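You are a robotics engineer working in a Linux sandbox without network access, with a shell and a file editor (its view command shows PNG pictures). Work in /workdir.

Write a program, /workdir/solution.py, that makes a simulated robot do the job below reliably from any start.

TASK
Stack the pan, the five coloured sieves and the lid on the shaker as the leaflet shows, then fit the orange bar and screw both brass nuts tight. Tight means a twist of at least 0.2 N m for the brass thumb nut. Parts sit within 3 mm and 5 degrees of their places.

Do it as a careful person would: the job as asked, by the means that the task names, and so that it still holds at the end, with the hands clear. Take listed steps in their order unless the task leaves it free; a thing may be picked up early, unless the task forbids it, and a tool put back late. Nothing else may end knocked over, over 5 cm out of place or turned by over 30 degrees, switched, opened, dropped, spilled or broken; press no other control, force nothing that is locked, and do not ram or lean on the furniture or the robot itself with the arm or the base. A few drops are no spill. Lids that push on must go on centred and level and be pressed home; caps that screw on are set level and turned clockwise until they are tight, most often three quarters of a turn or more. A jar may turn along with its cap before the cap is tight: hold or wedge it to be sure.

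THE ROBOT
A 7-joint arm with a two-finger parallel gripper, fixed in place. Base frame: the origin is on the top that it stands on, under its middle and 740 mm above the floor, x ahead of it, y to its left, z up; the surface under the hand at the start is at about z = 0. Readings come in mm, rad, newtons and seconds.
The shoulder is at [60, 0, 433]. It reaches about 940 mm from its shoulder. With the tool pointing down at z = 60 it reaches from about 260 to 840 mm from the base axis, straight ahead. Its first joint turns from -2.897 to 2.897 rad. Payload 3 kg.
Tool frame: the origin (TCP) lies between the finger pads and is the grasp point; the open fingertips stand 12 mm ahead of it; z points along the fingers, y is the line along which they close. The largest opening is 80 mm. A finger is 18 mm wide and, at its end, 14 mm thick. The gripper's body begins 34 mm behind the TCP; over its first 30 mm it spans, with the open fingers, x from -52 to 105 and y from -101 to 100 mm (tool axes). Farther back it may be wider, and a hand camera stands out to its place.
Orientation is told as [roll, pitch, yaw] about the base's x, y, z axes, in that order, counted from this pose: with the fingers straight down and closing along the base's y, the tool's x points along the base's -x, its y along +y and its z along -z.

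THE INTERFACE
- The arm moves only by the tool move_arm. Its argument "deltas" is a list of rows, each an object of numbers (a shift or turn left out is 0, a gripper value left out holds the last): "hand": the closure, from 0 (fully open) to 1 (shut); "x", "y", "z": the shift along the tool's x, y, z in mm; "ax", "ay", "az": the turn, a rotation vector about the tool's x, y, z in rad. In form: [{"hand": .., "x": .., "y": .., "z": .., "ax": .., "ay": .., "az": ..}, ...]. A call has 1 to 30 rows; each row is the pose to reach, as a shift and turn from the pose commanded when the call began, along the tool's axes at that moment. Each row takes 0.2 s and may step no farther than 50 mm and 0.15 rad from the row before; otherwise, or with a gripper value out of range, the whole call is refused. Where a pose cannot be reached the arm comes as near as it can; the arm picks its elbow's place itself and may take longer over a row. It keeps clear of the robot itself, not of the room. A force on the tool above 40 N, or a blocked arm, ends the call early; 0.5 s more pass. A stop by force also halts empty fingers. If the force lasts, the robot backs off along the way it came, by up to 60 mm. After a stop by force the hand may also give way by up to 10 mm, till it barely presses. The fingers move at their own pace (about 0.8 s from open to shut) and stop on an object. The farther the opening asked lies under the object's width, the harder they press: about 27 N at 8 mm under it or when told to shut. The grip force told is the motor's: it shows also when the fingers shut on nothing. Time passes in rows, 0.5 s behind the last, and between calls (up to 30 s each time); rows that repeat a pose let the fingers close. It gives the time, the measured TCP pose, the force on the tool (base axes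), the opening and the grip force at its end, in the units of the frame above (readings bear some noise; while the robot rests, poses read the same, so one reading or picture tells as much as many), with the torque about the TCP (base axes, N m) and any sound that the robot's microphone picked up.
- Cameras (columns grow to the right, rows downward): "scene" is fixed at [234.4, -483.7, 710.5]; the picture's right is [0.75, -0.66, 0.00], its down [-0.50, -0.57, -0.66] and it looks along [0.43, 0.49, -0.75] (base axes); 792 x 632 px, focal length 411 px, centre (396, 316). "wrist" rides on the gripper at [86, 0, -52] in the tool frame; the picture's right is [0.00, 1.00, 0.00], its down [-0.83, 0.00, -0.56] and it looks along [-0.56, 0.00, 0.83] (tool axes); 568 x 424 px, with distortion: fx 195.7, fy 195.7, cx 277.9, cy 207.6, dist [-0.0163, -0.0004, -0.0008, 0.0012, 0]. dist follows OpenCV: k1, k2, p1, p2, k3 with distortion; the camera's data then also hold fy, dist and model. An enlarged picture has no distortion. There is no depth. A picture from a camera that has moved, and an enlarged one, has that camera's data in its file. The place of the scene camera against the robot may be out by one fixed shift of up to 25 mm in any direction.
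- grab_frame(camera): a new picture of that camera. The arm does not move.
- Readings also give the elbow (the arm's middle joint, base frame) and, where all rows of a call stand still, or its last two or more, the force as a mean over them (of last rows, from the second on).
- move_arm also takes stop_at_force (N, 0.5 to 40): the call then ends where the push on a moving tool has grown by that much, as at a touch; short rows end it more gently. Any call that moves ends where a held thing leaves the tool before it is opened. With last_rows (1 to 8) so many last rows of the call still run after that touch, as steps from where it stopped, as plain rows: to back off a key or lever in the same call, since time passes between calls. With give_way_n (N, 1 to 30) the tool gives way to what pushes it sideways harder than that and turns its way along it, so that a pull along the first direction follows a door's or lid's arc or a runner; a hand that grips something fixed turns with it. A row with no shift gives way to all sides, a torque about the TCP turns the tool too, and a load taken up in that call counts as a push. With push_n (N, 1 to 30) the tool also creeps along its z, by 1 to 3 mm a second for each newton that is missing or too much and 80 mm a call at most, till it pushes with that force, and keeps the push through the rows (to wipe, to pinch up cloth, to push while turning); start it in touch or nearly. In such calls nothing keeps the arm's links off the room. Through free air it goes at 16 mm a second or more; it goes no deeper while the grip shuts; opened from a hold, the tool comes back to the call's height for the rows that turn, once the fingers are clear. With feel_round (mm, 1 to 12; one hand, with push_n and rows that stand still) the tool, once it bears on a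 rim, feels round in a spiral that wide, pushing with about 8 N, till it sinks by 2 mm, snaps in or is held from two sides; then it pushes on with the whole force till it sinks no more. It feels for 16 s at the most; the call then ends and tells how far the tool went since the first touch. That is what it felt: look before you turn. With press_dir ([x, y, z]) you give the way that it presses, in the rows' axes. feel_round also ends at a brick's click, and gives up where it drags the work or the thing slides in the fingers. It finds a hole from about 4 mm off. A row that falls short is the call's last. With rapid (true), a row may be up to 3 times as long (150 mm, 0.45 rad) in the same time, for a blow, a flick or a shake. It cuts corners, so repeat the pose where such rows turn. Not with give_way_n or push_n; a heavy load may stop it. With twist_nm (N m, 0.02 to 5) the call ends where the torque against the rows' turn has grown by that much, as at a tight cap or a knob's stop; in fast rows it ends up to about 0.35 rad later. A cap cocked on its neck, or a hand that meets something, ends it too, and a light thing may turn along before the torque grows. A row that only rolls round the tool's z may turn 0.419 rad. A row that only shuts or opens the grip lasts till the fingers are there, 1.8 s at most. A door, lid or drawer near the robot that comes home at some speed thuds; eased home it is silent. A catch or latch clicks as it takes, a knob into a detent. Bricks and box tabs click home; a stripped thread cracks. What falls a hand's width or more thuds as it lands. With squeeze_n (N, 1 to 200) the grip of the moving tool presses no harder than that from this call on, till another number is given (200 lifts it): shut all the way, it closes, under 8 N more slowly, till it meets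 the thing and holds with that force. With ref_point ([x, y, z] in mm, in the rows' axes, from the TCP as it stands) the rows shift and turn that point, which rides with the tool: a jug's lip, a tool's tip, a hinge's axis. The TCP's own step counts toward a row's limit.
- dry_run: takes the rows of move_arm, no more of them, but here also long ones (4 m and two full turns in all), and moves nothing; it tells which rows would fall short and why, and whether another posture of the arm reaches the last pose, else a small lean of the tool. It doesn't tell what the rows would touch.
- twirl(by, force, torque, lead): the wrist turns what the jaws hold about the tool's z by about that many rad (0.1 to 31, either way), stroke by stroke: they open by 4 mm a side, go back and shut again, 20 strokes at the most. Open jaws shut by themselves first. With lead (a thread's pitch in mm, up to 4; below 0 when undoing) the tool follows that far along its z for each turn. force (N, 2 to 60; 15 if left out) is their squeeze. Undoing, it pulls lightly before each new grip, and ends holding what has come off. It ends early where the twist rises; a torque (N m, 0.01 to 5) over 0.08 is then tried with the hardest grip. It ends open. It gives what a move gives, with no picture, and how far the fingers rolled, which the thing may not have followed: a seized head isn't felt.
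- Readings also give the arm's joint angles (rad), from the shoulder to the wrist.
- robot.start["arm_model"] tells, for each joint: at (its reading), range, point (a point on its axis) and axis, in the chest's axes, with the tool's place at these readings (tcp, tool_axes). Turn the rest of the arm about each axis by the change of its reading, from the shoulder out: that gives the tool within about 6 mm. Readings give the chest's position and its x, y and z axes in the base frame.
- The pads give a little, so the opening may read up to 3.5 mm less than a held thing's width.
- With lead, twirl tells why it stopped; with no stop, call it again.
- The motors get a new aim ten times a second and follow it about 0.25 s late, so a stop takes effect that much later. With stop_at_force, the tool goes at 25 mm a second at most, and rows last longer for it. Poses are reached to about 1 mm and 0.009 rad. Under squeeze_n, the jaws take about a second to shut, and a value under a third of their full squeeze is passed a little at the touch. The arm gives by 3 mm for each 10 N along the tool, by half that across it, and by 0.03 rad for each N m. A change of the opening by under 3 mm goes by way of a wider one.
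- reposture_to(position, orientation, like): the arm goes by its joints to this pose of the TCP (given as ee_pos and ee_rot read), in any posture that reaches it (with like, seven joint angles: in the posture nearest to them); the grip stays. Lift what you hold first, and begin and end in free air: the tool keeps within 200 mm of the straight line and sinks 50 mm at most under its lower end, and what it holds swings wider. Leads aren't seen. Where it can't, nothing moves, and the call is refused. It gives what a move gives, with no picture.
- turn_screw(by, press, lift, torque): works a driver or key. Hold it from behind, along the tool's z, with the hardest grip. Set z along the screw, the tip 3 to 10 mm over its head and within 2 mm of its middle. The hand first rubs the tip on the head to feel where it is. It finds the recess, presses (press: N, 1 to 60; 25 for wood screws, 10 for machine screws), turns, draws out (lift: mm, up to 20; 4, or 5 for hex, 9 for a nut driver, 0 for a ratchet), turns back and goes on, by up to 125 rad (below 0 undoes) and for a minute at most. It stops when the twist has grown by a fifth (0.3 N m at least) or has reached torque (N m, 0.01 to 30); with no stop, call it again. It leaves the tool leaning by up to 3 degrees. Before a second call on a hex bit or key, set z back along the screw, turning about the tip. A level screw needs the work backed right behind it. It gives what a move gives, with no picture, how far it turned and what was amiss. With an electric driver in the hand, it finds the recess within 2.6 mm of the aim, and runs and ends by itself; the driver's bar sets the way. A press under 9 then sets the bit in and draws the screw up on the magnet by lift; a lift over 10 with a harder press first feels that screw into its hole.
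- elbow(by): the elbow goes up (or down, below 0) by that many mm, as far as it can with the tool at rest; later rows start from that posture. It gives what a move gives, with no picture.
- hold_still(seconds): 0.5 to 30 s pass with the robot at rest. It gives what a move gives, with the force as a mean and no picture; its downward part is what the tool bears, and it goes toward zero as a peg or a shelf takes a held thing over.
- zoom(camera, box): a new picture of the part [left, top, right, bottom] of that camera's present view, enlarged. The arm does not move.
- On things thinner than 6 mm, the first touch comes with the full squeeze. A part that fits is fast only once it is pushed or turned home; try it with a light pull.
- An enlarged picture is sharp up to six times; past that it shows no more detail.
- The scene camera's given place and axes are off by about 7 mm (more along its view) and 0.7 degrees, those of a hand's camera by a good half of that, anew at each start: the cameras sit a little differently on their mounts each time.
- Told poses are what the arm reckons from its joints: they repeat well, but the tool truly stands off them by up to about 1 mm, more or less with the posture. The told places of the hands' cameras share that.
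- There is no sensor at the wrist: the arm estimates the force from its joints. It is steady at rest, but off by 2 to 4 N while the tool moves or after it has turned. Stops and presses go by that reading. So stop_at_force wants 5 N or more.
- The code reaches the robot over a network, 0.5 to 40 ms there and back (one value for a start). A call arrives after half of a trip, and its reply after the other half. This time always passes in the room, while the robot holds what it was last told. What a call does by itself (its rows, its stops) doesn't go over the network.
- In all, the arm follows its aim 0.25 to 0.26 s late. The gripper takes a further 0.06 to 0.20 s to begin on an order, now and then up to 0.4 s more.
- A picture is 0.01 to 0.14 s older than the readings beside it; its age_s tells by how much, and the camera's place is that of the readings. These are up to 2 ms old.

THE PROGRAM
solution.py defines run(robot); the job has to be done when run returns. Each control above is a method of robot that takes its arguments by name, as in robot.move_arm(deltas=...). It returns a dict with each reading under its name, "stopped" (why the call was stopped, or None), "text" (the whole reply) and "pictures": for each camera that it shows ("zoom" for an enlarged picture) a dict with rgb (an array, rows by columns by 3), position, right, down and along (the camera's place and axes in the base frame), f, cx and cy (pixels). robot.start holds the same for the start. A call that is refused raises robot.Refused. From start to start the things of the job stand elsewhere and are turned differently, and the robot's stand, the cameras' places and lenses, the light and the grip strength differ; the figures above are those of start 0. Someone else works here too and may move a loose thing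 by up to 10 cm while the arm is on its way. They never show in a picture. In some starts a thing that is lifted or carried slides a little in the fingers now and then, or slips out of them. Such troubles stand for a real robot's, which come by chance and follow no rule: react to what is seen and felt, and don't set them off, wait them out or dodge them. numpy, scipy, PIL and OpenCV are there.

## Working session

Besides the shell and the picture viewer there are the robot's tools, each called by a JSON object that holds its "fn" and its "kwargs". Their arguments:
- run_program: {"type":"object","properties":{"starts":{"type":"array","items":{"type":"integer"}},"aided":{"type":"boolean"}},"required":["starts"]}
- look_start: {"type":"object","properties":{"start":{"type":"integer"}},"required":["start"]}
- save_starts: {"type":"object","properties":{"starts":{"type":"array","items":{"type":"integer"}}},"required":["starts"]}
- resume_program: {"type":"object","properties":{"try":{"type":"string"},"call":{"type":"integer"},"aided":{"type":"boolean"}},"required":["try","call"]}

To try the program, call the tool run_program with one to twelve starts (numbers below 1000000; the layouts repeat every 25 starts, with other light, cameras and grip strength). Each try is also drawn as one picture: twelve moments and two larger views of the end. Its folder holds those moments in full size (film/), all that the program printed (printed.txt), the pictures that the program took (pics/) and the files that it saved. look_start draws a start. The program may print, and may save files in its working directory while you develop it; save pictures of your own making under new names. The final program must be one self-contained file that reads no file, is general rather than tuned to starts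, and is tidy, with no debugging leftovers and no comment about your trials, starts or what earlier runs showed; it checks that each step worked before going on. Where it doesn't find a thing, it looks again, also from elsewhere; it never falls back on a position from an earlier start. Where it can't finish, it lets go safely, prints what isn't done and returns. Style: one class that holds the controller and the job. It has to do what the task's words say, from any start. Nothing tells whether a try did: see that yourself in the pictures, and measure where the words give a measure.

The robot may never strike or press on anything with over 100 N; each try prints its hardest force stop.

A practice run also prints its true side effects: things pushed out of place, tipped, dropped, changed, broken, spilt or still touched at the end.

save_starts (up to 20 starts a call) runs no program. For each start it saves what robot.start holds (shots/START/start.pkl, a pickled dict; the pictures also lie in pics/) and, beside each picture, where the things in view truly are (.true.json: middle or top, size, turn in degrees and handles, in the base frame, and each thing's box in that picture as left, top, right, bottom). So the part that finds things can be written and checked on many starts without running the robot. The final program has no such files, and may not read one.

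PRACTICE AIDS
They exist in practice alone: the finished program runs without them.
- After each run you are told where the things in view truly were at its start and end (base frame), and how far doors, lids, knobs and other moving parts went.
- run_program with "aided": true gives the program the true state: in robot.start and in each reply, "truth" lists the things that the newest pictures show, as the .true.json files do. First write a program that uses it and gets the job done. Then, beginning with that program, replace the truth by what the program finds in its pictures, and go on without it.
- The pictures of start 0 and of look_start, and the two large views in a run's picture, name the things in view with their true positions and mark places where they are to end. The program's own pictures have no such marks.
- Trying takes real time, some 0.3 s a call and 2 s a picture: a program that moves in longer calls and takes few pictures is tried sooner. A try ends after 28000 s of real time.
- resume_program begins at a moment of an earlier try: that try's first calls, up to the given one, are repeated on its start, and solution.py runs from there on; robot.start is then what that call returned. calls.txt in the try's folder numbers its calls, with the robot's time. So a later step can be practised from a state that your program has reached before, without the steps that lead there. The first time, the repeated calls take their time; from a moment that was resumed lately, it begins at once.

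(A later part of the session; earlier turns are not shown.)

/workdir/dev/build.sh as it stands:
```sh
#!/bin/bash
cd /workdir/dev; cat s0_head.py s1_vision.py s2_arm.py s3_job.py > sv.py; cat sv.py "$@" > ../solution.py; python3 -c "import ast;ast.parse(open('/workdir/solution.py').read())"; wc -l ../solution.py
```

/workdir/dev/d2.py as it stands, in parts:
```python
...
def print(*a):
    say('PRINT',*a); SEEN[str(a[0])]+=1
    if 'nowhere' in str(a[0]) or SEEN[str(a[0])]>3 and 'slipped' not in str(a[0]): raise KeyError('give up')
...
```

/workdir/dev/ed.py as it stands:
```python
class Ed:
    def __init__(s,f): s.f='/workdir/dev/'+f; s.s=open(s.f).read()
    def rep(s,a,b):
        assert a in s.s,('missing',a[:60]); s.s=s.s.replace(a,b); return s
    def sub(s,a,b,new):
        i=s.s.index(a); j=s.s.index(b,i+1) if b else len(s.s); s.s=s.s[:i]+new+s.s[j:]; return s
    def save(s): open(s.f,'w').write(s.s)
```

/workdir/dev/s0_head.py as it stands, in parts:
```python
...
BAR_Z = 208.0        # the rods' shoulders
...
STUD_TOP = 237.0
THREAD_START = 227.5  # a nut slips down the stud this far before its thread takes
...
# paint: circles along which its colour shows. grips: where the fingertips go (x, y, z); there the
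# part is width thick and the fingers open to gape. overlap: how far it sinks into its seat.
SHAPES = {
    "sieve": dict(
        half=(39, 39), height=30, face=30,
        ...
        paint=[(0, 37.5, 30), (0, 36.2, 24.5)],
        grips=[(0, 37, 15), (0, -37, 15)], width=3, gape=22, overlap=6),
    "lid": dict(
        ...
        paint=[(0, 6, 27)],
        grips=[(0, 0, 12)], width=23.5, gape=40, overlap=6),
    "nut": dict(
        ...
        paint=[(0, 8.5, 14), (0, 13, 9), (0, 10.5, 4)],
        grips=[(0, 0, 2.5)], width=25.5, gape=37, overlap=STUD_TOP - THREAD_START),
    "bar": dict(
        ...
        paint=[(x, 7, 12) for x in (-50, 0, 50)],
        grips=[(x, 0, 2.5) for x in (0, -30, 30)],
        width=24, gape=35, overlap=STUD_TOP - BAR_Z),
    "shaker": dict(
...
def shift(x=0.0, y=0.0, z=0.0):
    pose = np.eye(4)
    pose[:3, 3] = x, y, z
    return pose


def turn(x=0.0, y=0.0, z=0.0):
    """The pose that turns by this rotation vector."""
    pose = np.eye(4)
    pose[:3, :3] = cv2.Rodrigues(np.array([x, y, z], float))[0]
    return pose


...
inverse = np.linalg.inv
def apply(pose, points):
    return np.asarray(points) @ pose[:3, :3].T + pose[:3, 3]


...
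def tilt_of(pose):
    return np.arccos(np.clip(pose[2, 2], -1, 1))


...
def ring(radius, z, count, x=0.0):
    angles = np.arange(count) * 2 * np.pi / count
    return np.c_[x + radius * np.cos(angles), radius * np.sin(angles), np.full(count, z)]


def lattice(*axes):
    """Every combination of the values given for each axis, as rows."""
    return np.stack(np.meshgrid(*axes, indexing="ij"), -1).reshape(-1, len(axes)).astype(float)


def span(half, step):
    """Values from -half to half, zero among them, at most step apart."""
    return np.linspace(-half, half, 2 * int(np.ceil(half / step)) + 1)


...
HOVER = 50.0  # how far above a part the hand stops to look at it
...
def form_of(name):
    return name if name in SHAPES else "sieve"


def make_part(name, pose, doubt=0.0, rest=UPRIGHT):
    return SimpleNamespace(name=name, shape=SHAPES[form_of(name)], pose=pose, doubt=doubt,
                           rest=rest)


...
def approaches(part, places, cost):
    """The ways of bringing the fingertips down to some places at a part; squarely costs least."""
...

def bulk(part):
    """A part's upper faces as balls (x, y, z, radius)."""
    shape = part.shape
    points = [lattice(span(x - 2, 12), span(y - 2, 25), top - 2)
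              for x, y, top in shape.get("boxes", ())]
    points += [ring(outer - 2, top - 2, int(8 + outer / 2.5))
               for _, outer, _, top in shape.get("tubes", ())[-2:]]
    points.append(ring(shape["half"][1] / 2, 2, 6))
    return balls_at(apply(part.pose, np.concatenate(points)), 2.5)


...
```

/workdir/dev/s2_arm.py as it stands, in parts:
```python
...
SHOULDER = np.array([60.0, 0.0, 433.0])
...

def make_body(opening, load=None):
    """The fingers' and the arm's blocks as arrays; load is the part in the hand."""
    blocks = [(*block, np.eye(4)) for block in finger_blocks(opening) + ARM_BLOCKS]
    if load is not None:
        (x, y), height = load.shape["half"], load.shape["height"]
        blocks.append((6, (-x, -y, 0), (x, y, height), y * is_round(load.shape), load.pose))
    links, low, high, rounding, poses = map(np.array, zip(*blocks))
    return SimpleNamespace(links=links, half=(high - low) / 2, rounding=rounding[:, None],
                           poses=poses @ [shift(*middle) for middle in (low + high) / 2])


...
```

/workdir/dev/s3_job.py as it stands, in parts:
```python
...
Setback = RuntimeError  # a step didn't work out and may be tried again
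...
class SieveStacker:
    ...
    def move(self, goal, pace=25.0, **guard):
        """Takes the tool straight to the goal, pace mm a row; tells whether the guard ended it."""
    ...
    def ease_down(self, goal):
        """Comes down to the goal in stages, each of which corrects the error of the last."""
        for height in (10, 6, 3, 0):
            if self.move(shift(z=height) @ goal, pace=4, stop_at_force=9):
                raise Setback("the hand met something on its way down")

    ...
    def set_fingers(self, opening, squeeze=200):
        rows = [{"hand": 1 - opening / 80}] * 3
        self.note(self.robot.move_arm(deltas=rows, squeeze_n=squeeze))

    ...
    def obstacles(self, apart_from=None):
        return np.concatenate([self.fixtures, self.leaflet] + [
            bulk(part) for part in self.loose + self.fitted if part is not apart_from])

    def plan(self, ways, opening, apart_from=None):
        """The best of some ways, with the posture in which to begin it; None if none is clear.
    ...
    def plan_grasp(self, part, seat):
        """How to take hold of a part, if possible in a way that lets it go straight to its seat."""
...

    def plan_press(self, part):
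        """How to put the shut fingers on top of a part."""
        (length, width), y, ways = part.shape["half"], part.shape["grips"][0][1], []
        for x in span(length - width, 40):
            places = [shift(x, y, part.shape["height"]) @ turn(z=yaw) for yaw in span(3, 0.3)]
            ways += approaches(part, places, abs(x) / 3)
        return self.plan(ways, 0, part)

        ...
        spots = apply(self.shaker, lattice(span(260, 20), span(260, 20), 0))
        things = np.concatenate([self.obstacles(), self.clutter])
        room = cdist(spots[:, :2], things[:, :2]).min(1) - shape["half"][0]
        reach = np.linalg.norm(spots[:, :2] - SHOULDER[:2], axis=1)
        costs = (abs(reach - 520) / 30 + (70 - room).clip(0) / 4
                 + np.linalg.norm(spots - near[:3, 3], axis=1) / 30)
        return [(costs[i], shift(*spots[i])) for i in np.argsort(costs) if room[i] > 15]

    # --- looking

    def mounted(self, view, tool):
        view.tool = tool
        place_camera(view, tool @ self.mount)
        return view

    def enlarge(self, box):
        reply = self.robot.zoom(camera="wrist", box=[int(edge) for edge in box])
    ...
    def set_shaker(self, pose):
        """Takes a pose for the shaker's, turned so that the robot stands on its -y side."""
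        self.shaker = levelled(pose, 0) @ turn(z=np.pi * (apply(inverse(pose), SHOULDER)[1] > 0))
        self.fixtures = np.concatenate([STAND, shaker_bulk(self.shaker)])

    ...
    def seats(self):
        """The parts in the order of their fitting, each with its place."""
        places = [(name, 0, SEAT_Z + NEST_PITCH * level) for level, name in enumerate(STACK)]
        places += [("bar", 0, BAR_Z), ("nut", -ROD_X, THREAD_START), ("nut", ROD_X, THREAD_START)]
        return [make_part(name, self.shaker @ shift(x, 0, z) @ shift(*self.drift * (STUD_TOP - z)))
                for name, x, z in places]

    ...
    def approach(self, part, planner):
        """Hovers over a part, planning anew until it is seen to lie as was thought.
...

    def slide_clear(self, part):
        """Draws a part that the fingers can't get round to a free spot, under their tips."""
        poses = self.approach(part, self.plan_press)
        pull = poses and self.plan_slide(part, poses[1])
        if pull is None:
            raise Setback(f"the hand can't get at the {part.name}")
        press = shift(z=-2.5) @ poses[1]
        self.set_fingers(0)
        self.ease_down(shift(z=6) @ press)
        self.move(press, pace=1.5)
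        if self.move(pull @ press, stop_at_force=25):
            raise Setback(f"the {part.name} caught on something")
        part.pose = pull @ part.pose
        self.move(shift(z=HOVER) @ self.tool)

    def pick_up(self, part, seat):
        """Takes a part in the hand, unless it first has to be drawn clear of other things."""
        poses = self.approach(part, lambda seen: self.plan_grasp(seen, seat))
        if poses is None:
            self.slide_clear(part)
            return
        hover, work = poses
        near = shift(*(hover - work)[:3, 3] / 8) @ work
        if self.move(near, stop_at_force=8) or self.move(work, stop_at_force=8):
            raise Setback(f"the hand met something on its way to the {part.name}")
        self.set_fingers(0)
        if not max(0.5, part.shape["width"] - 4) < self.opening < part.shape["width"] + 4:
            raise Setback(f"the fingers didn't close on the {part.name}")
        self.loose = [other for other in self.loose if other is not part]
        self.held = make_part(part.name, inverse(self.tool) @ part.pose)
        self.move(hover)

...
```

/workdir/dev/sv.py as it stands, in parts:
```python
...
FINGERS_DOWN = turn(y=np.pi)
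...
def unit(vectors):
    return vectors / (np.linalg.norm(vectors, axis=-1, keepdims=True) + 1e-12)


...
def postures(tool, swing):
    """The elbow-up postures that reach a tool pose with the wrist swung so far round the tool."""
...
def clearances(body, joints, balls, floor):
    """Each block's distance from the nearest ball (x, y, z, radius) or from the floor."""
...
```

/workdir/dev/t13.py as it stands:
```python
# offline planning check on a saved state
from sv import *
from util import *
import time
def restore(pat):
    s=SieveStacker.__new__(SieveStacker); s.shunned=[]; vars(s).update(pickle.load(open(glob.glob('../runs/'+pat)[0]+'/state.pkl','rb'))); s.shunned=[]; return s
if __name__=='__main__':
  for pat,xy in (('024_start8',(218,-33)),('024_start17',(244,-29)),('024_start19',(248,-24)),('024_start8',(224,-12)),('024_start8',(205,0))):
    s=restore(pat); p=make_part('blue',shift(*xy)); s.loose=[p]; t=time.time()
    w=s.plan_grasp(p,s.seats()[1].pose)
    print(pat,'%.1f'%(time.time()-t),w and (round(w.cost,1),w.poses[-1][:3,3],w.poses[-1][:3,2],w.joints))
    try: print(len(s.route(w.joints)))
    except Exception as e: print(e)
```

```bash
cd /workdir/dev && cp s3_job.py s3_v030.py && python3 - <<'EOF'
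from ed import Ed
e=Ed('s0_head.py')
e.rep('''        grips=[(0, 37, 15), (0, -37, 15)], width=3, gape=22, overlap=6),''','''        grips=[(0, 37, 15), (0, -37, 15)], width=3, gape=22, overlap=6,
        touches=[(0, 0, 22), (0, 26.5, 26)]),''')
e.rep('''gape=40, overlap=6),''','''gape=40, overlap=6,
        touches=[(0, 0, 27)]),''')
e.rep('''overlap=STUD_TOP - THREAD_START),''','''overlap=STUD_TOP - THREAD_START,
        touches=[(0, 0, 14)]),''')
e.rep('''        grips=[(x, 0, 2.5) for x in (0, -30, 30)],
        width=24, gape=35, overlap=STUD_TOP - BAR_Z),''','''        grips=[(x, 0, 2.5) for x in (0, -30, 30)], width=24, gape=35, overlap=STUD_TOP - BAR_Z,
        touches=[(x, 0, 12) for x in (0, -39, 39, -78, 78)]),''')
e.rep('''overlap: how far it sinks into its seat.
''','''overlap: how far it sinks into its seat.
# touches: circles on which the shut fingertips may be set to draw it along the bench.
''')
e.save()
e=Ed('s2_arm.py')
e.rep('''def make_body(''','''def awkwardness(places, room):
    """How hard it is to get at things that lie at these places with so much room round them."""
    reach = np.linalg.norm(places[..., :2] - SHOULDER[:2], axis=-1)
    return abs(reach - 520) / 30 + np.maximum(70 - room, 0) / 4


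def make_body(''').save()
e=Ed('s3_job.py')
e.sub('    def plan_press(','    # --- looking','''    def plan_touch(self, part):
        """How to put the shut fingertips on a part, or into it."""
        ways = []
        for x, radius, z in part.shape["touches"]:
            places = [shift(x, 0, z) @ turn(z=yaw) @ shift(radius) for yaw in span(3.05, 0.2)]
            ways += approaches(part, places, abs(x) / 3 + radius)
        return self.plan(ways, 0, part)

    def plan_slide(self, part, touch, seat):
        """A shift by which a hand at the touch pose can draw a part to where it can be grasped."""
        own, things = bulk(part)[:, :2], np.concatenate([self.obstacles(), self.clutter])
        options = []
        for direction in ring(1, 0, 24):
            pulls = direction * np.arange(0, 140, 15)[:, None]
            room = np.array([(cdist(own + pull[:2], things[:, :2]) - things[:, 3]).min()
                             for pull in pulls])
            is_clear = np.minimum.accumulate(room) > min(room[0] - 1, 10)
            costs = awkwardness(part.pose[:3, 3] + pulls, room) + pulls @ direction / 60
            options += list(zip(costs[is_clear], pulls[is_clear]))[1::2]
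        for _, pull in sorted(options, key=lambda option: option[0]):
            moved = make_part(part.name, shift(*pull) @ part.pose, rest=part.rest)
            if self.plan([(0, [shift(*pull) @ touch, touch])], 0) and self.plan_grasp(moved, seat):
                return shift(*pull)
        return None

    def free_spots(self, shape, near):
        """Places on the bare bench, with their costs, where a part is easy to get at."""
        spots = apply(self.shaker, lattice(span(260, 20), span(260, 20), 0))
        things = np.concatenate([self.obstacles(), self.clutter])
        room = cdist(spots[:, :2], things[:, :2]).min(1) - shape["half"][0]
        costs = awkwardness(spots, room) + np.linalg.norm(spots - near[:3, 3], axis=1) / 30
        return [(costs[i], shift(*spots[i])) for i in np.argsort(costs) if room[i] > 15]

''')
e.sub('    def slide_clear(','    def pick_up(','''    def slide_clear(self, part, seat):
        """Draws a part that the fingers can't get round to a handier spot, with their tips."""
        poses = self.approach(part, self.plan_touch)
        self.loose = [other for other in self.loose if other is not part]
        pull = poses and self.plan_slide(part, poses[1], seat)
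        if pull is None:
            raise Setback(f"the hand can't get at the {part.name}")
        press = shift(z=-2.5) @ poses[1]
        self.set_fingers(0)
        self.ease_down(shift(z=6) @ press)
        self.move(press, pace=1.5)
        if self.move(pull @ press, stop_at_force=25):
            raise Setback(f"the {part.name} caught on something")
        self.move(shift(z=HOVER) @ self.tool)

''')
e.rep('self.slide_clear(part)','self.slide_clear(part, seat)').save()
EOF
./build.sh d2.py; cat > t22.py <<'EOF'
from t13 import *
def check(s,p,keep=False):
    s.loose=[o for o in s.loose if keep and o.name!=p.name]+[p]; t=time.time(); seat=s.seats()[len(s.fitted)].pose
    w=s.plan_grasp(p,seat); print(p.name,p.pose[:2,3],'D %.0f'%np.hypot(*(p.pose[:2,3]-[60,0])),'grasp',w and (w.cost,tilt_of(w.poses[1])),round(time.time()-t,1))
    if w: return
    w=s.plan_touch(p); print('  touch',w and (w.cost,apply(inverse(p.pose),w.poses[1][:3,3]),np.pi-tilt_of(w.poses[1]),w.joints),round(time.time()-t,1))
    s.loose=s.loose[:-1]
    if w: r=s.plan_slide(p,w.poses[1],seat); print('  pull',None if r is None else r[:3,3]@s.shaker[:3,:3],round(time.time()-t,1))
if __name__=='__main__':
  for pat,name,pose in (('028_start19','bar',shift(468,-287)@turn(z=np.radians(133))),('028_start2','nut',shift(569,-180)),('026_start12','bar',shift(48,528)@turn(z=np.radians(26)))):
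    s=restore(pat); s.drift=np.zeros(2); s.set_shaker(s.shaker); check(s,make_part(name,pose))
  for xy in ((286,836),(240,858),(240,867),(240,875),(290,815)):
    s=restore('030_start12'); s.loose=[make_part(n,s.shaker@shift(x,y)) for n,x,y in (('lid',174,119),('green',181,-33))]
    check(s,make_part('pan',shift(*xy)),True)
EOF
python3 t22.py
```

```text
1585 ../solution.py
bar [ 468. -287.] D 499 grasp None 0.8
  touch (np.float64(30.491421383429234), array([-39.,   0.,  24.]), np.float64(0.0), array([-1.36,  0.87,  0.64,  2.09, -1.06,  0.55, -0.72])) 5.9
  pull [ 19.44 -72.44   0.  ] 6.4
nut [ 569. -180.] D 540 grasp (np.float64(44.937499198645796), np.float64(2.8415926535897933)) 1.7
bar [ 48. 528.] D 528 grasp None 0.5
  touch (np.float64(4.5932730683362895), array([ 0.,  0., 24.]), np.float64(0.0), array([ 1.7 ,  0.67, -0.08,  2.21,  0.19,  0.27, -0.52])) 0.8
  pull [-72.5 -19.2   0. ] 1.4
pan [286. 836.] D 866 grasp None 1.1
  touch (np.float64(82.56263660637974), array([  1.21, -26.47,  40.99]), np.float64(0.5999999999999996), array([ 1.02,  1.38,  0.42,  1.03, -0.31,  0.25, -3.48])) 1.3
  pull [ -0.01 -15.     0.  ] 2.4
pan [240. 858.] D 877 grasp None 1.0
  touch None 1.3
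pan [240. 867.] D 885 grasp None 0.9
  touch None 1.1
pan [240. 875.] D 893 grasp None 0.8
  touch None 1.1
pan [290. 815.] D 847 grasp (np.float64(54.23662175492108), np.float64(2.691592653589793)) 1.0
```

```bash
cd /workdir/dev && cat > t25.py <<'EOF'
from t13 import *
import sv
s=restore('030_start12'); s.loose=[make_part(n,s.shaker@shift(x,y)) for n,x,y in (('lid',174,119),('green',181,-33))]
balls=s.obstacles(); rng=np.random.default_rng(0)
for xy in ((240,858),(240,868),(240,878)):
  P=np.array([*xy,0.]); u=unit(P-[60,0,0]); a0=np.arctan2(u[1],u[0])
  for opening in (0,80):
    body=make_body(opening); floor=np.where(np.arange(len(body.links))<4,0,0); res=[]; nreach=0; why=Counter()
    for i in range(40000):
        yaw=rng.uniform(-np.pi,np.pi); tl=rng.uniform(0,1); side=rng.uniform(-.5,.5)
        R=turn(z=a0)@turn(x=side,y=-tl)@turn(z=yaw)@FINGERS_DOWN
        ys=[-14,14] if opening==0 else np.array([40,54])*rng.choice([-1,1])
        c=apply(R,lattice([-9,9],ys,12)); low=c[:,2].min(); c[:,2]+=25-low
        zax=R[:3,2]; top=c+zax*((30-c[:,2])/zax[2])[:,None]; pts=np.r_[c[c[:,2]<30],top[c[:,2]<30]]
        mid=c[c[:,2]<30].mean(0)
        r=next((r for r in np.arange(35,0,-1) if np.linalg.norm((pts-mid-u*r)[:,:2],axis=1).max()<35),0)
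        T=shift(*(P-u*r-mid)[:2],25-low)@R
        sw=rng.uniform(-.75,.75)
        for q in postures(T,sw):
            nreach+=1; g=clearances(body,q,balls,floor)
            if g.min()>2: res.append((round(q[3],2),round(g.min()),round(yaw,2),round(tl,2),round(side,2),round(sw,2),r))
            else: why[g.argmin()-4]+=1
    print(xy,opening,nreach,len(res),why); 
    for r in sorted(res,key=lambda r:-r[0]-min(r[1],15)/100)[:6]: print('    ',[float(x) for x in r])
EOF
python3 t25.py
```

```text
(240, 858) 0 4090 3 Counter({np.int64(0): 3041, np.int64(2): 398, np.int64(1): 336, np.int64(3): 107, np.int64(5): 78, np.int64(-2): 71, np.int64(7): 50, np.int64(10): 2, np.int64(-1): 2, np.int64(-3): 1, np.int64(-4): 1})
     [0.77, 2.0, 1.56, 0.68, 0.25, 0.04, 30.0]
     [0.71, 2.0, 1.53, 0.63, 0.24, 0.11, 30.0]
     [0.62, 2.0, -2.23, 0.75, 0.44, -0.3, 29.0]
(240, 858) 80 6417 14 Counter({np.int64(0): 3584, np.int64(-4): 1103, np.int64(-3): 741, np.int64(2): 463, np.int64(1): 150, np.int64(7): 138, np.int64(5): 62, np.int64(9): 47, np.int64(-2): 46, np.int64(3): 42, np.int64(-1): 21, np.int64(10): 4, np.int64(4): 2})
     [0.88, 3.0, 1.45, 0.27, 0.25, 0.11, 28.0]
     [0.84, 5.0, 1.44, 0.26, 0.36, -0.08, 26.0]
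     [0.82, 3.0, 1.62, 0.22, 0.06, 0.13, 25.0]
     [0.79, 3.0, 1.52, 0.25, 0.2, -0.34, 28.0]
     [0.78, 4.0, 1.54, 0.22, 0.33, 0.05, 26.0]
     [0.77, 4.0, 1.67, 0.21, 0.14, -0.06, 26.0]
(240, 868) 0 33 0 Counter({np.int64(0): 29, np.int64(2): 3, np.int64(5): 1})
(240, 868) 80 3545 0 Counter({np.int64(0): 1674, np.int64(-4): 774, np.int64(-3): 583, np.int64(2): 246, np.int64(1): 118, np.int64(7): 42, np.int64(3): 31, np.int64(-2): 28, np.int64(5): 22, np.int64(9): 20, np.int64(-1): 7})
(240, 878) 0 0 0 Counter()
(240, 878) 80 1526 0 Counter({np.int64(0): 630, np.int64(-4): 398, np.int64(-3): 336, np.int64(2): 66, np.int64(1): 49, np.int64(3): 14, np.int64(-1): 11, np.int64(-2): 11, np.int64(7): 5, np.int64(5): 4, np.int64(9): 2})
```

```bash
cd /workdir/dev && python3 - <<'EOF'
from ed import Ed
e=Ed('s0_head.py')
e.rep(''',
        touches=[(0, 0, 22), (0, 26.5, 26)]),''','),')
e.rep(''',
        touches=[(0, 0, 27)]),''','),')
e.rep(''',
        touches=[(0, 0, 14)]),''','),')
e.rep(''',
        touches=[(x, 0, 12) for x in (0, -39, 39, -78, 78)]),''','),')
e.rep('''# touches: circles on which the shut fingertips may be set to draw it along the bench.
''','')
e.rep('''def bulk(part):''','''def handhold(part):
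    """Where the fingertips go to draw a part along the bench, and how far they are open.

    A sieve is hooked by the far finger of the open hand; anything else is pressed on its top.
    """
    if form_of(part.name) == "sieve":
        return shift(0, 32, 27.5) @ turn(x=-0.24) @ shift(0, 40), 80
    return shift(z=part.shape["height"]), 0


def bulk(part):''')
e.save()
e=Ed('s3_job.py')
e.sub('    def plan_touch(','    def plan_slide(','''    def plan_touch(self, part):
        """How to bring the fingertips to a part's handhold."""
        (length, width), (hold, opening), ways = part.shape["half"], handhold(part), []
        for x, flip in itertools.product(span(length - width, 40), (0, np.pi)):
            places = [shift(x) @ turn(z=yaw) @ hold @ turn(z=flip) for yaw in span(3, 0.3)]
            ways += approaches(part, places, abs(x) / 3)
        return self.plan(ways, opening, part)

''')
e.rep('''        for _, pull in sorted(options, key=lambda option: option[0]):
            moved = make_part(part.name, shift(*pull) @ part.pose, rest=part.rest)
            if self.plan([(0, [shift(*pull) @ touch, touch])], 0) and self.plan_grasp(moved, seat):
                return shift(*pull)
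''','''        for _, pull in sorted(options, key=lambda option: option[0]):
            pull = shift(*pull)
            moved = make_part(part.name, pull @ part.pose, rest=part.rest)
            if (self.plan([(0, [pull @ touch, touch])], handhold(part)[1])
                    and self.plan_grasp(moved, seat)):
                return pull
''').save()
EOF
./build.sh d2.py; grep survey ../runs/030_start23/out.txt | tail -1; cat >> t22.py <<'EOF'
  for xy in ((286,836),(240,858),(240,867),(290,852),(340,833),(340,843)):
    s=restore('030_start23'); s.loose=[make_part(n,s.shaker@shift(x,y)) for n,x,y in (('lid',174,119),('green',181,-33))]
    check(s,make_part('pan',shift(*xy)),True)
EOF
python3 t22.py
```

```text
1592 ../solution.py
  95.1  survey 14.7s bar(81.0,132.4,0.0) green(108.8,-125.1,0.0) lid(247.4,-139.4,0.0) blue(-314.4,77.5,0.0) black(-10.6,-193.3,0.0) red(-169.3,-10.7,0.0) pan(316.2,232.6,0.0) yellow(-126.9,123.5,0.0) nut(205.1,49.8,0.0) nut(287.7,-20.8,0.0) leaflet [ 36. 307. 132.] clutter 970
bar [ 468. -287.] D 499 grasp None 0.7
  touch (np.float64(30.935281624019968), array([-39.,   0.,  24.]), np.float64(0.0), array([-1.36,  0.87,  0.64,  2.09, -1.06,  0.55, -0.75])) 7.1
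  pull [ 19.44 -72.44   0.  ] 7.6
nut [ 569. -180.] D 540 grasp (np.float64(44.937499198645796), np.float64(2.8415926535897933)) 2.2
bar [ 48. 528.] D 528 grasp None 0.7
  touch (np.float64(4.5572485951362), array([ 0.,  0., 24.]), np.float64(0.0), array([ 1.7 ,  0.67, -0.08,  2.21,  0.19,  0.27, -0.64])) 1.2
  pull [-72.5 -19.2   0. ] 2.0
pan [286. 836.] D 866 grasp None 0.9
  touch (np.float64(17.597463208860923), array([-10.4 , -72.97,  29.65]), np.float64(0.23999999999999977), array([ 1.26,  1.17,  0.04,  1.22,  0.  ,  0.52, -1.73])) 1.0
  pull [-11.69 -43.46   0.  ] 2.1
pan [240. 858.] D 877 grasp None 0.7
  touch (np.float64(21.386042268364854), array([ 10.4 , -72.97,  29.65]), np.float64(0.23999999999999977), array([ 1.25,  1.24,  0.11,  1.07,  0.  ,  0.61, -2.01])) 0.8
  pull [  -0.09 -105.      0.  ] 1.6
pan [240. 867.] D 885 grasp None 0.7
  touch (np.float64(37.3475241252048), array([ 10.44, -73.25,  30.82]), np.float64(0.28225111131453007), array([ 1.38,  1.25, -0.06,  1.07, -0.  ,  0.55, -1.9 ])) 0.9
  pull [  -0.09 -105.      0.  ] 1.7
pan [240. 875.] D 893 grasp None 0.9
  touch None 1.1
pan [290. 815.] D 847 grasp (np.float64(54.23662175492108), np.float64(2.691592653589793)) 0.9
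pan [286. 836.] D 866 grasp None 0.8
  touch (np.float64(17.627041487198063), array([-10.4 , -72.97,  29.65]), np.float64(0.23999999999999977), array([ 1.26,  1.17,  0.04,  1.22,  0.  ,  0.52, -1.73])) 0.9
  pull [-22.53 -38.96   0.  ] 1.9
pan [240. 858.] D 877 grasp None 0.9
  touch (np.float64(19.912790358066335), array([ 10.4 , -72.97,  29.65]), np.float64(0.23999999999999977), array([ 1.25,  1.24,  0.11,  1.07,  0.  ,  0.61, -2.01])) 1.0
  pull [ -0.05 -75.     0.  ] 2.1
pan [240. 867.] D 885 grasp None 0.9
  touch (np.float64(23.577303935541867), array([ 10.44, -73.25,  30.82]), np.float64(0.28225111131453007), array([ 1.38,  1.25, -0.06,  1.07, -0.  ,  0.55, -1.9 ])) 1.0
  pull [-19.46 -72.43   0.  ] 2.1
pan [290. 852.] D 882 grasp None 0.8
  touch (np.float64(19.218189308909267), array([-10.4 , -72.97,  29.65]), np.float64(0.23999999999999977), array([ 1.27,  1.24,  0.04,  1.08,  0.  ,  0.59, -1.73])) 0.9
  pull [-31.84 -31.8    0.  ] 1.7
pan [340. 833.] D 879 grasp None 0.7
  touch (np.float64(17.65087234507947), array([-31.5 , -66.64,  29.65]), np.float64(0.23999999999999977), array([ 1.29,  1.22, -0.04,  1.12, -0.  ,  0.57, -1.42])) 0.7
  pull [-64.98 -37.46   0.  ] 1.5
pan [340. 843.] D 888 grasp None 0.8
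  touch (np.float64(23.292923517145315), array([-31.5 , -66.64,  29.65]), np.float64(0.23999999999999977), array([ 1.29,  1.26, -0.04,  1.03, -0.  ,  0.61, -1.42])) 0.9
  pull [-38.99 -22.47   0.  ] 2.8
```

```bash
cd /workdir/dev && python3 - <<'EOF'
from ed import Ed
e=Ed('s3_job.py')
e.rep('''        self.set_fingers(0)
        self.ease_down(shift(z=6) @ press)''','''        self.set_fingers(handhold(part)[1])
        self.ease_down(shift(z=6) @ press)''').save()
EOF
cat > e12.py <<'EOF'
# stop after the pan
class Short(Dev):
    def seats(s): return super().seats()
    def fit(s,t):
        if t.name!='pan': raise KeyError('enough')
        return super().fit(t)
Dev=Short
EOF
./build.sh d2.py e12.py; tail -3 ../runs/030_start23/calls.txt; grep -n . ../runs/030_start23/calls.txt | sed -n 30,52p | cut -c1-150
```

```text
1599 ../solution.py
66 95.2 s zoom
67 95.3 s zoom
68 95.3 s zoom
30:30 35.3 s zoom
31:31 35.3 s zoom
32:32 35.4 s zoom
33:33 47.4 s move_arm
34:34 51.0 s reposture_to
35:35 51.0 s zoom
36:36 56.2 s move_arm
37:37 57.2 s move_arm
38:38 60.6 s reposture_to
39:39 60.6 s zoom
40:40 60.6 s zoom
41:41 60.7 s zoom
42:42 60.7 s zoom
43:43 60.7 s zoom
44:44 60.8 s zoom
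45:45 71.2 s move_arm
46:46 72.1 s reposture_to
47:47 72.1 s zoom
48:48 72.1 s zoom
49:49 72.2 s zoom
50:50 72.2 s zoom
51:51 72.2 s zoom
52:52 72.3 s zoom
```

{"fn": "resume_program", "kwargs": {"try": "030_start23", "call": 45}}

```text
start 23: the program crashed; ended at 71 s after 0 calls; force stops 0; side effects: none; picture: runs/031_start23/film.png
truly, at the start (base frame, mm): sieve pan middle [293.0, 775.0, 15.0], turned -124.0 degrees; blue sieve middle [-96.0, 303.0, 15.0], turned 30.0 degrees; green sieve middle [346.0, 459.0, 15.0], turned 7.0 degrees; yellow sieve middle [3.0, 468.0, 15.0], turned -136.0 degrees; red sieve middle [69.0, 343.0, 15.0], turned 42.0 degrees; black sieve middle [310.0, 326.0, 15.0], turned 143.0 degrees; sieve lid middle [454.0, 548.0, 14.0], turned 20.0 degrees; clamp bar middle [144.0, 621.0, 6.0], turned -133.0 degrees; brass thumb nut middle [398.0, 659.0, 7.0], turned -134.0 degrees; brass thumb nut middle [290.0, 651.0, 7.0], turned -5.0 degrees; sieve leaflet middle [-23.0, 735.0, 133.0], turned 39.0 degrees
truly, at the end (base frame, mm): sieve pan middle [240.0, 860.0, 15.0], turned -117.0 degrees; blue sieve middle [-96.0, 303.0, 15.0], turned 30.0 degrees; green sieve middle [346.0, 459.0, 15.0], turned 7.0 degrees; yellow sieve middle [3.0, 468.0, 15.0], turned -136.0 degrees; red sieve middle [69.0, 343.0, 15.0], turned 42.0 degrees; black sieve middle [310.0, 326.0, 15.0], turned 143.0 degrees; sieve lid middle [454.0, 548.0, 14.0], turned 20.0 degrees; clamp bar middle [144.0, 621.0, 6.0], turned -133.0 degrees; brass thumb nut middle [398.0, 659.0, 7.0], turned -134.0 degrees; brass thumb nut middle [290.0, 651.0, 7.0], turned -5.0 degrees
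Traceback (most recent call last):
  File "solution.py", line 1587, in run
    s=Dev(robot); ME.append(s); t=time.time()
  File "solution.py", line 876, in __init__
    self.lens = make_view(robot.start["pictures"]["wrist"])
                          ~~~~~~~~~~~~~~~~~~~~~~~^^^^^^^^^
KeyError: 'wrist'
```

```bash
cd /workdir/dev && python3 - <<'EOF'
from ed import Ed
Ed('d2.py').rep("    s=Dev(robot); ME","    if 'wrist' not in robot.start['pictures']: robot.start['pictures']=robot.grab_frame(camera='wrist')['pictures']\n    s=Dev(robot); ME").save()
EOF
./build.sh d2.py e12.py
```

```text
1600 ../solution.py
```

{"fn": "resume_program", "kwargs": {"try": "030_start23", "call": 45}}

```text
start 23: the program ran to its end; ended at 192 s after 93 calls; force stops 0; side effects: none; picture: runs/032_start23/film.png
truly, at the start (base frame, mm): sieve pan middle [293.0, 775.0, 15.0], turned -124.0 degrees; blue sieve middle [-96.0, 303.0, 15.0], turned 30.0 degrees; green sieve middle [346.0, 459.0, 15.0], turned 7.0 degrees; yellow sieve middle [3.0, 468.0, 15.0], turned -136.0 degrees; red sieve middle [69.0, 343.0, 15.0], turned 42.0 degrees; black sieve middle [310.0, 326.0, 15.0], turned 143.0 degrees; sieve lid middle [454.0, 548.0, 14.0], turned 20.0 degrees; clamp bar middle [144.0, 621.0, 6.0], turned -133.0 degrees; brass thumb nut middle [398.0, 659.0, 7.0], turned -134.0 degrees; brass thumb nut middle [290.0, 651.0, 7.0], turned -5.0 degrees; sieve leaflet middle [-23.0, 735.0, 133.0], turned 39.0 degrees
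truly, at the end (base frame, mm): sieve pan middle [181.0, 471.0, 51.0], turned -83.0 degrees; blue sieve middle [-96.0, 303.0, 15.0], turned 30.0 degrees; green sieve middle [346.0, 459.0, 15.0], turned 7.0 degrees; yellow sieve middle [3.0, 468.0, 15.0], turned -136.0 degrees; red sieve middle [69.0, 343.0, 15.0], turned 42.0 degrees; black sieve middle [310.0, 326.0, 15.0], turned 143.0 degrees; sieve lid middle [454.0, 548.0, 14.0], turned 20.0 degrees; clamp bar middle [144.0, 621.0, 6.0], turned -133.0 degrees; brass thumb nut middle [398.0, 659.0, 7.0], turned -134.0 degrees; brass thumb nut middle [290.0, 651.0, 7.0], turned -5.0 degrees; bearing bar middle [433.0, 737.0, 15.0], turned 45.0 degrees
```

```bash
cd /workdir/runs && cut -c1-230 032_start23/out.txt | head -50
```

```text
  90.9   route 0.3s (-0.0,-60.0,320.0|z 0.000,0.000,-1.0|x -90)
  98.1  bearings mount [ 4.55  1.4   6.65 -2.84  1.01  2.97] drift [0.34 0.02] q 0.97 (0.3,0.0,0.0|z 0.000,0.000,1.0|x 0)
  98.1 FIT pan
 100.6  survey 11.3s bar(81.2,132.8,0.0) green(108.8,-124.9,0.0) lid(247.5,-139.1,0.0) red(-169.1,-10.4,0.0) blue(-314.1,77.9,0.0) black(-10.6,-193.2,0.0) yellow(-126.7,124.0,0.0) pan(316.3,232.6,0.0) nut(205.3,50.3,0.0) nut(288.1
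 100.6  plan plan_grasp 0.2s None
 100.6  plan plan_touch 0.1s ('18.1', '(258.5,169.5,78.2|z 0.161,0.175,-1.0|x -42)', '(266.5,178.3,29.6|z 0.161,0.175,-1.0|x -42)', '[ 1.28  1.23  0.08  1.1   0.    0.59 -1.89]')
 113.5   exam 17 approach pan q0.91 True (317.4,233.4,0.0|z 0.000,0.000,1.0|x 0) d [1.1 0.8 0. ]
 113.5  plan plan_slide 0.1s None
 113.5  plan plan_slide 0.1s None
 113.5  plan plan_slide 0.0s ('3.1', '(267.6,104.1,29.6|z 0.161,0.175,-1.0|x -42)', '(267.6,179.1,29.6|z 0.161,0.175,-1.0|x -42)', '[ 1.18  1.27  0.1   1.17  0.01  0.49 -1.99]')
 113.5  plan plan_grasp 0.2s ('39.5', '(285.4,176.9,79.6|z 0.204,0.353,-0.9|x -120)', '(285.4,176.9,29.6|z 0.204,0.353,-0.9|x -120)', '[ 1.15  1.32  0.26  1.01  0.    0.48 -0.66]')
 123.0    mv slide_clear [-0.2  0.3  0.5  1.   3.  -4.6] [-1.3, 0.0, -0.6] 79.8
 126.5    mv slide_clear [-0.5 -0.3 -0.9  3.   3.  -4.6] [-0.2, -0.3, -1.2] 79.8
 127.5    mv slide_clear [ 0.7 -0.1  0.6 -6.   0.2  9.2] [1.7, 0.0, -0.6] 79.8
 140.1  survey 25.1s bar(81.3,132.3,0.0) green(108.7,-125.3,0.0) lid(247.3,-139.7,0.0) blue(-313.8,77.6,0.0) black(-10.7,-193.7,0.0) yellow(-127.4,123.4,0.0) red(-168.9,-10.8,0.0) pan(303.6,163.7,0.0) nut(205.4,49.6,0.0) nut(288.1
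 140.1  plan plan_grasp 0.2s ('32.2', '(294.0,128.0,79.1|z 0.285,-0.076,-1.0|x -15)', '(294.0,128.0,29.1|z 0.285,-0.076,-1.0|x -15)', '[ 1.44  1.3  -0.24  0.97 -0.    0.68 -2.27]')
 152.0   posture off [ 0.  0. 12.  8.  4.  4.  0.] [-0.04 -0.01  0.07 -0.   -0.09  0.01  0.04]
 152.0   exam 30 approach pan q0.82 True (304.3,165.1,0.0|z 0.000,0.000,1.0|x -0) d [0.7 1.4 0. ]
 157.7  plan plan_delivery 0.4s None
 157.7  plan set_down 0.0s ('20.7', '(228.7,101.6,79.3|z 0.152,-0.260,-1.0|x -60)', '(228.7,101.6,29.3|z 0.152,-0.260,-1.0|x -60)', '[ 1.57  1.15 -0.33  1.25 -0.01  0.8  -1.46]')
 160.2   meas 31 measure_held/set_down pan q0.90 (260.5,118.8,49.6|z 0.015,0.014,1.0|x -45) d [ 1.7 -0.4 -0.3]
 166.7  plan plan_grasp 0.1s ('11.6', '(224.3,110.4,77.0|z -0.000,0.000,-1.0|x -75)', '(224.3,110.4,27.0|z -0.000,0.000,-1.0|x -75)', '[ 1.29  1.11  0.    1.26 -0.    0.77 -1.32]')
 170.4   exam 32 approach pan q0.88 True (260.2,119.7,0.0|z 0.000,0.000,1.0|x -45) d [ 0.4 -0.1  0. ]
 176.1  plan plan_delivery 0.4s ('10.4', '(-8.5,-160.2,93.4|z -0.009,0.002,-1.0|x -14)', '(-8.5,-35.2,63.4|z -0.009,0.002,-1.0|x -14)', '[ 0.79  0.48  0.11  2.57 -0.43  0.11 -2.35]')
 176.1   route 0.3s (250.0,-130.0,110.0|z -0.000,0.000,-1.0|x -35)
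 181.1   meas 33 measure_held/deliver pan q0.92 (0.8,-124.2,67.0|z -0.001,0.001,1.0|x 15) d [0.4 0.3 0.3]
 182.8   meas 34 measure_held/lower_onto/deliver pan q0.93 (0.4,0.3,65.0|z 0.001,0.000,1.0|x 15) d [-0.  0.  0.]
 188.3    mv lower_onto [ 0.6 -0.3 -0.5 -0.5 -0.7 -2.9] [0.5, -1.7, 2.1] 2.9
 188.3   meas 35 measure_held/lower_onto/deliver pan q0.89 (0.8,0.2,36.2|z 0.001,0.001,1.0|x 15) d [-0. -0.  0.]
 190.7   meas 36 deliver pan q0.85 (0.9,0.9,36.4|z -0.002,-0.002,1.0|x 15) d [0.7 0.7 0.4]
 192.4 CRASH Traceback (most recent call last):
  File "solution.py", line 1589, in run
    try: s.work()
         ~~~~~~^^
  File "solution.py", line 1507, in work
    if not self.persist(self.fit, target):
           ~~~~~~~~~~~~^^^^^^^^^^^^^^^^^^
  File "solution.py", line 1482, in persist
    step(*arguments)
    ~~~~^^^^^^^^^^^^
  File "solution.py", line 1598, in fit
    if t.name!='pan': raise KeyError('enough')
                      ^^^^^^^^^^^^^^^^^^^^^^^^
KeyError: 'enough'

 192.4 END grip 33.2 real 134 shaker [180.33 470.26] 45.0
```

```bash
cd /workdir/dev && ./build.sh d2.py e11.py
```

```text
1617 ../solution.py
```

{"fn": "run_program", "kwargs": {"starts": [12,5,6,13,16,9]}}

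```text
start 12: the program ran to its end; ended at 1224 s after 892 calls; force stops 0; side effects: none; picture: runs/033_start12/film.png
truly, at the start (base frame, mm): sieve pan middle [305.0, 786.0, 15.0], turned 36.0 degrees; blue sieve middle [-45.0, 263.0, 15.0], turned 26.0 degrees; green sieve middle [332.0, 575.0, 15.0], turned -45.0 degrees; yellow sieve middle [316.0, 352.0, 15.0], turned -178.0 degrees; red sieve middle [108.0, 298.0, 15.0], turned 53.0 degrees; black sieve middle [-170.0, 388.0, 15.0], turned 54.0 degrees; sieve lid middle [219.0, 677.0, 14.0], turned 18.0 degrees; clamp bar middle [48.0, 528.0, 6.0], turned 26.0 degrees; brass thumb nut middle [457.0, 462.0, 7.0], turned 45.0 degrees; brass thumb nut middle [476.0, 601.0, 7.0], turned 116.0 degrees
truly, at the end (base frame, mm): sieve lid middle [180.0, 470.0, 194.0], turned 62.0 degrees; clamp bar middle [181.0, 470.0, 214.0], turned 45.0 degrees; brass thumb nut middle [360.0, 428.0, 14.0], turned -90.0 degrees; brass thumb nut middle [128.0, 418.0, 227.0], turned 120.0 degrees; bearing bar middle [433.0, 737.0, 15.0], turned 45.0 degrees; bearing bar middle [467.0, 771.0, 15.0], turned 45.0 degrees; black thumb nut middle [385.0, 838.0, 7.0], turned 45.0 degrees; drip pan middle [551.0, 813.0, 9.0], turned 45.0 degrees; sieve leaflet middle [11.0, 716.0, 133.0], turned 46.0 degrees

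start 5: the program ran to its end; ended at 475 s after 338 calls; force stops 0; side effects: none; picture: runs/033_start5/film.png
truly, at the start (base frame, mm): sieve pan middle [750.0, 258.0, 15.0], turned 9.0 degrees; blue sieve middle [233.0, 109.0, 15.0], turned -36.0 degrees; green sieve middle [576.0, 79.0, 15.0], turned 68.0 degrees; yellow sieve middle [324.0, 335.0, 15.0], turned 124.0 degrees; red sieve middle [432.0, 17.0, 15.0], turned -89.0 degrees; black sieve middle [203.0, 266.0, 15.0], turned -89.0 degrees; sieve lid middle [627.0, 220.0, 14.0], turned 17.0 degrees; clamp bar middle [478.0, 345.0, 6.0], turned -36.0 degrees; brass thumb nut middle [766.0, 23.0, 7.0], turned 129.0 degrees; brass thumb nut middle [723.0, 373.0, 7.0], turned -150.0 degrees; sieve leaflet middle [478.0, 526.0, 133.0], turned 1.0 degrees
truly, at the end (base frame, mm): sieve pan middle [460.0, 205.0, 51.0], turned 101.0 degrees; blue sieve middle [460.0, 205.0, 75.0], turned -111.0 degrees; green sieve middle [460.0, 205.0, 99.0], turned -46.0 degrees; yellow sieve middle [459.0, 205.0, 123.0], turned 49.0 degrees; red sieve middle [159.0, 221.0, 31.0], turned 55.0 degrees; black sieve middle [204.0, 267.0, 15.0], turned -88.0 degrees; sieve lid middle [627.0, 220.0, 14.0], turned 17.0 degrees; clamp bar middle [477.0, 343.0, 6.0], turned -35.0 degrees; brass thumb nut middle [766.0, 23.0, 7.0], turned 129.0 degrees; brass thumb nut middle [723.0, 373.0, 7.0], turned -150.0 degrees

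start 6: the program ran to its end; ended at 1250 s after 870 calls; force stops 0; side effects: none; picture: runs/033_start6/film.png
truly, at the start (base frame, mm): sieve pan middle [284.0, -763.0, 15.0], turned -78.0 degrees; blue sieve middle [16.0, -456.0, 15.0], turned -30.0 degrees; green sieve middle [-7.0, -658.0, 15.0], turned -68.0 degrees; yellow sieve middle [296.0, -292.0, 15.0], turned 86.0 degrees; red sieve middle [27.0, -311.0, 15.0], turned 134.0 degrees; black sieve middle [187.0, -273.0, 15.0], turned -85.0 degrees; sieve lid middle [260.0, -628.0, 14.0], turned -54.0 degrees; clamp bar middle [293.0, -461.0, 6.0], turned -70.0 degrees; brass thumb nut middle [78.0, -783.0, 7.0], turned 125.0 degrees; brass thumb nut middle [161.0, -616.0, 7.0], turned -43.0 degrees; sieve leaflet middle [482.0, -426.0, 133.0], turned -90.0 degrees
truly, at the end (base frame, mm): sieve pan middle [155.0, -460.0, 51.0], turned -33.0 degrees; blue sieve middle [154.0, -461.0, 75.0], turned 0.0 degrees; green sieve middle [153.0, -461.0, 99.0], turned 132.0 degrees; yellow sieve middle [153.0, -461.0, 123.0], turned -38.0 degrees; red sieve middle [152.0, -462.0, 147.0], turned -161.0 degrees; black sieve middle [152.0, -462.0, 171.0], turned -140.0 degrees; sieve lid middle [152.0, -462.0, 194.0], turned 48.0 degrees; clamp bar middle [155.0, -459.0, 214.0], turned -91.0 degrees; brass thumb nut middle [155.0, -534.0, 227.0], turned 14.0 degrees; brass thumb nut middle [155.0, -386.0, 227.0], turned -106.0 degrees; sieve leaflet middle [482.0, -426.0, 133.0], turned -90.0 degrees; bearing bar middle [165.0, -827.0, 15.0], turned -90.0 degrees

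start 13: the program ran to its end; ended at 551 s after 396 calls; force stops 0; side effects: none; picture: runs/033_start13/film.png
truly, at the start (base frame, mm): sieve pan middle [765.0, -312.0, 15.0], turned -172.0 degrees; blue sieve middle [240.0, -71.0, 15.0], turned -106.0 degrees; green sieve middle [538.0, -563.0, 15.0], turned -93.0 degrees; yellow sieve middle [634.0, -129.0, 15.0], turned 64.0 degrees; red sieve middle [395.0, -98.0, 15.0], turned 9.0 degrees; black sieve middle [471.0, -1.0, 15.0], turned 44.0 degrees; sieve lid middle [558.0, -358.0, 14.0], turned -55.0 degrees; clamp bar middle [342.0, -296.0, 6.0], turned -105.0 degrees; brass thumb nut middle [448.0, -401.0, 7.0], turned -131.0 degrees; brass thumb nut middle [515.0, -442.0, 7.0], turned 140.0 degrees; sieve leaflet middle [738.0, 26.0, 133.0], turned -39.0 degrees
truly, at the end (base frame, mm): sieve pan middle [506.0, -216.0, 51.0], turned -111.0 degrees; blue sieve middle [506.0, -216.0, 75.0], turned -77.0 degrees; green sieve middle [506.0, -216.0, 99.0], turned -76.0 degrees; yellow sieve middle [506.0, -216.0, 123.0], turned 33.0 degrees; sieve lid middle [558.0, -358.0, 14.0], turned -55.0 degrees; clamp bar middle [342.0, -296.0, 6.0], turned -105.0 degrees; brass thumb nut middle [448.0, -401.0, 7.0], turned -131.0 degrees; brass thumb nut middle [515.0, -442.0, 7.0], turned 140.0 degrees; bearing bar middle [772.0, -468.0, 15.0], turned -45.0 degrees; sieve leaflet middle [738.0, 26.0, 133.0], turned -39.0 degrees; bearing bar middle [806.0, -502.0, 15.0], turned -45.0 degrees

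start 16: the program ran to its end; ended at 850 s after 625 calls; force stops 0; side effects: none; picture: runs/033_start16/film.png
truly, at the start (base frame, mm): sieve pan middle [717.0, -263.0, 15.0], turned 19.0 degrees; blue sieve middle [272.0, 40.0, 15.0], turned -55.0 degrees; green sieve middle [498.0, -368.0, 15.0], turned 121.0 degrees; yellow sieve middle [387.0, -35.0, 15.0], turned -37.0 degrees; red sieve middle [370.0, -319.0, 15.0], turned -98.0 degrees; black sieve middle [400.0, 142.0, 15.0], turned 140.0 degrees; sieve lid middle [444.0, -480.0, 14.0], turned -164.0 degrees; clamp bar middle [575.0, -75.0, 6.0], turned -53.0 degrees; brass thumb nut middle [608.0, -196.0, 7.0], turned 130.0 degrees; brass thumb nut middle [823.0, -311.0, 7.0], turned -32.0 degrees
truly, at the end (base frame, mm): sieve pan middle [470.0, -180.0, 51.0], turned 19.0 degrees; blue sieve middle [470.0, -180.0, 75.0], turned 124.0 degrees; green sieve middle [470.0, -181.0, 99.0], turned 31.0 degrees; yellow sieve middle [470.0, -180.0, 123.0], turned -52.0 degrees; red sieve middle [470.0, -180.0, 147.0], turned -130.0 degrees; black sieve middle [470.0, -180.0, 171.0], turned 94.0 degrees; sieve lid middle [470.0, -180.0, 194.0], turned 114.0 degrees; clamp bar middle [470.0, -180.0, 214.0], turned 134.0 degrees; brass thumb nut middle [463.0, 33.0, 7.0], turned -150.0 degrees; brass thumb nut middle [418.0, -128.0, 227.0], turned 121.0 degrees; sieve leaflet middle [707.0, 51.0, 133.0], turned -54.0 degrees; yellow t-shirt middle [241.0, 270.0, 35.0], its own corners (two of the hem, then the upper outer ends) [[301.0, 323.0, 2.0], [261.0, 257.0, 1.0], [160.0, 327.0, 1.0], [336.0, 261.0, 3.0]], the middle of its top edge [139.0, 242.0, 2.0], 17% lying open

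start 9: the program ran to its end; ended at 506 s after 342 calls; force stops 0; side effects: none; picture: runs/033_start9/film.png
truly, at the start (base frame, mm): sieve pan middle [598.0, -329.0, 15.0], turned 139.0 degrees; blue sieve middle [302.0, -87.0, 15.0], turned -77.0 degrees; green sieve middle [471.0, -383.0, 15.0], turned 5.0 degrees; yellow sieve middle [459.0, 13.0, 15.0], turned -69.0 degrees; red sieve middle [371.0, -295.0, 15.0], turned -113.0 degrees; black sieve middle [329.0, 129.0, 15.0], turned -18.0 degrees; sieve lid middle [721.0, -288.0, 14.0], turned 49.0 degrees; clamp bar middle [574.0, -103.0, 6.0], turned 104.0 degrees; brass thumb nut middle [516.0, -467.0, 7.0], turned -107.0 degrees; brass thumb nut middle [653.0, -487.0, 7.0], turned 83.0 degrees; sieve leaflet middle [685.0, 38.0, 133.0], turned -46.0 degrees
truly, at the end (base frame, mm): sieve pan middle [470.0, -180.0, 51.0], turned 51.0 degrees; blue sieve middle [470.0, -180.0, 75.0], turned 130.0 degrees; green sieve middle [471.0, -180.0, 99.0], turned -94.0 degrees; yellow sieve middle [470.0, -180.0, 123.0], turned -146.0 degrees; red sieve middle [347.0, 158.0, 45.0], turned 1.0 degrees; black sieve middle [329.0, 129.0, 15.0], turned -18.0 degrees; sieve lid middle [721.0, -288.0, 14.0], turned 49.0 degrees; clamp bar middle [574.0, -103.0, 6.0], turned 104.0 degrees; brass thumb nut middle [516.0, -467.0, 7.0], turned -107.0 degrees; brass thumb nut middle [653.0, -487.0, 7.0], turned 83.0 degrees; yellow t-shirt middle [241.0, 270.0, 35.0], its own corners (two of the hem, then the upper outer ends) [[301.0, 323.0, 2.0], [261.0, 257.0, 1.0], [160.0, 327.0, 1.0], [336.0, 261.0, 3.0]], the middle of its top edge [139.0, 242.0, 2.0], 17% lying open; sieve leaflet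 middle [685.0, 38.0, 133.0], turned -46.0 degrees
```

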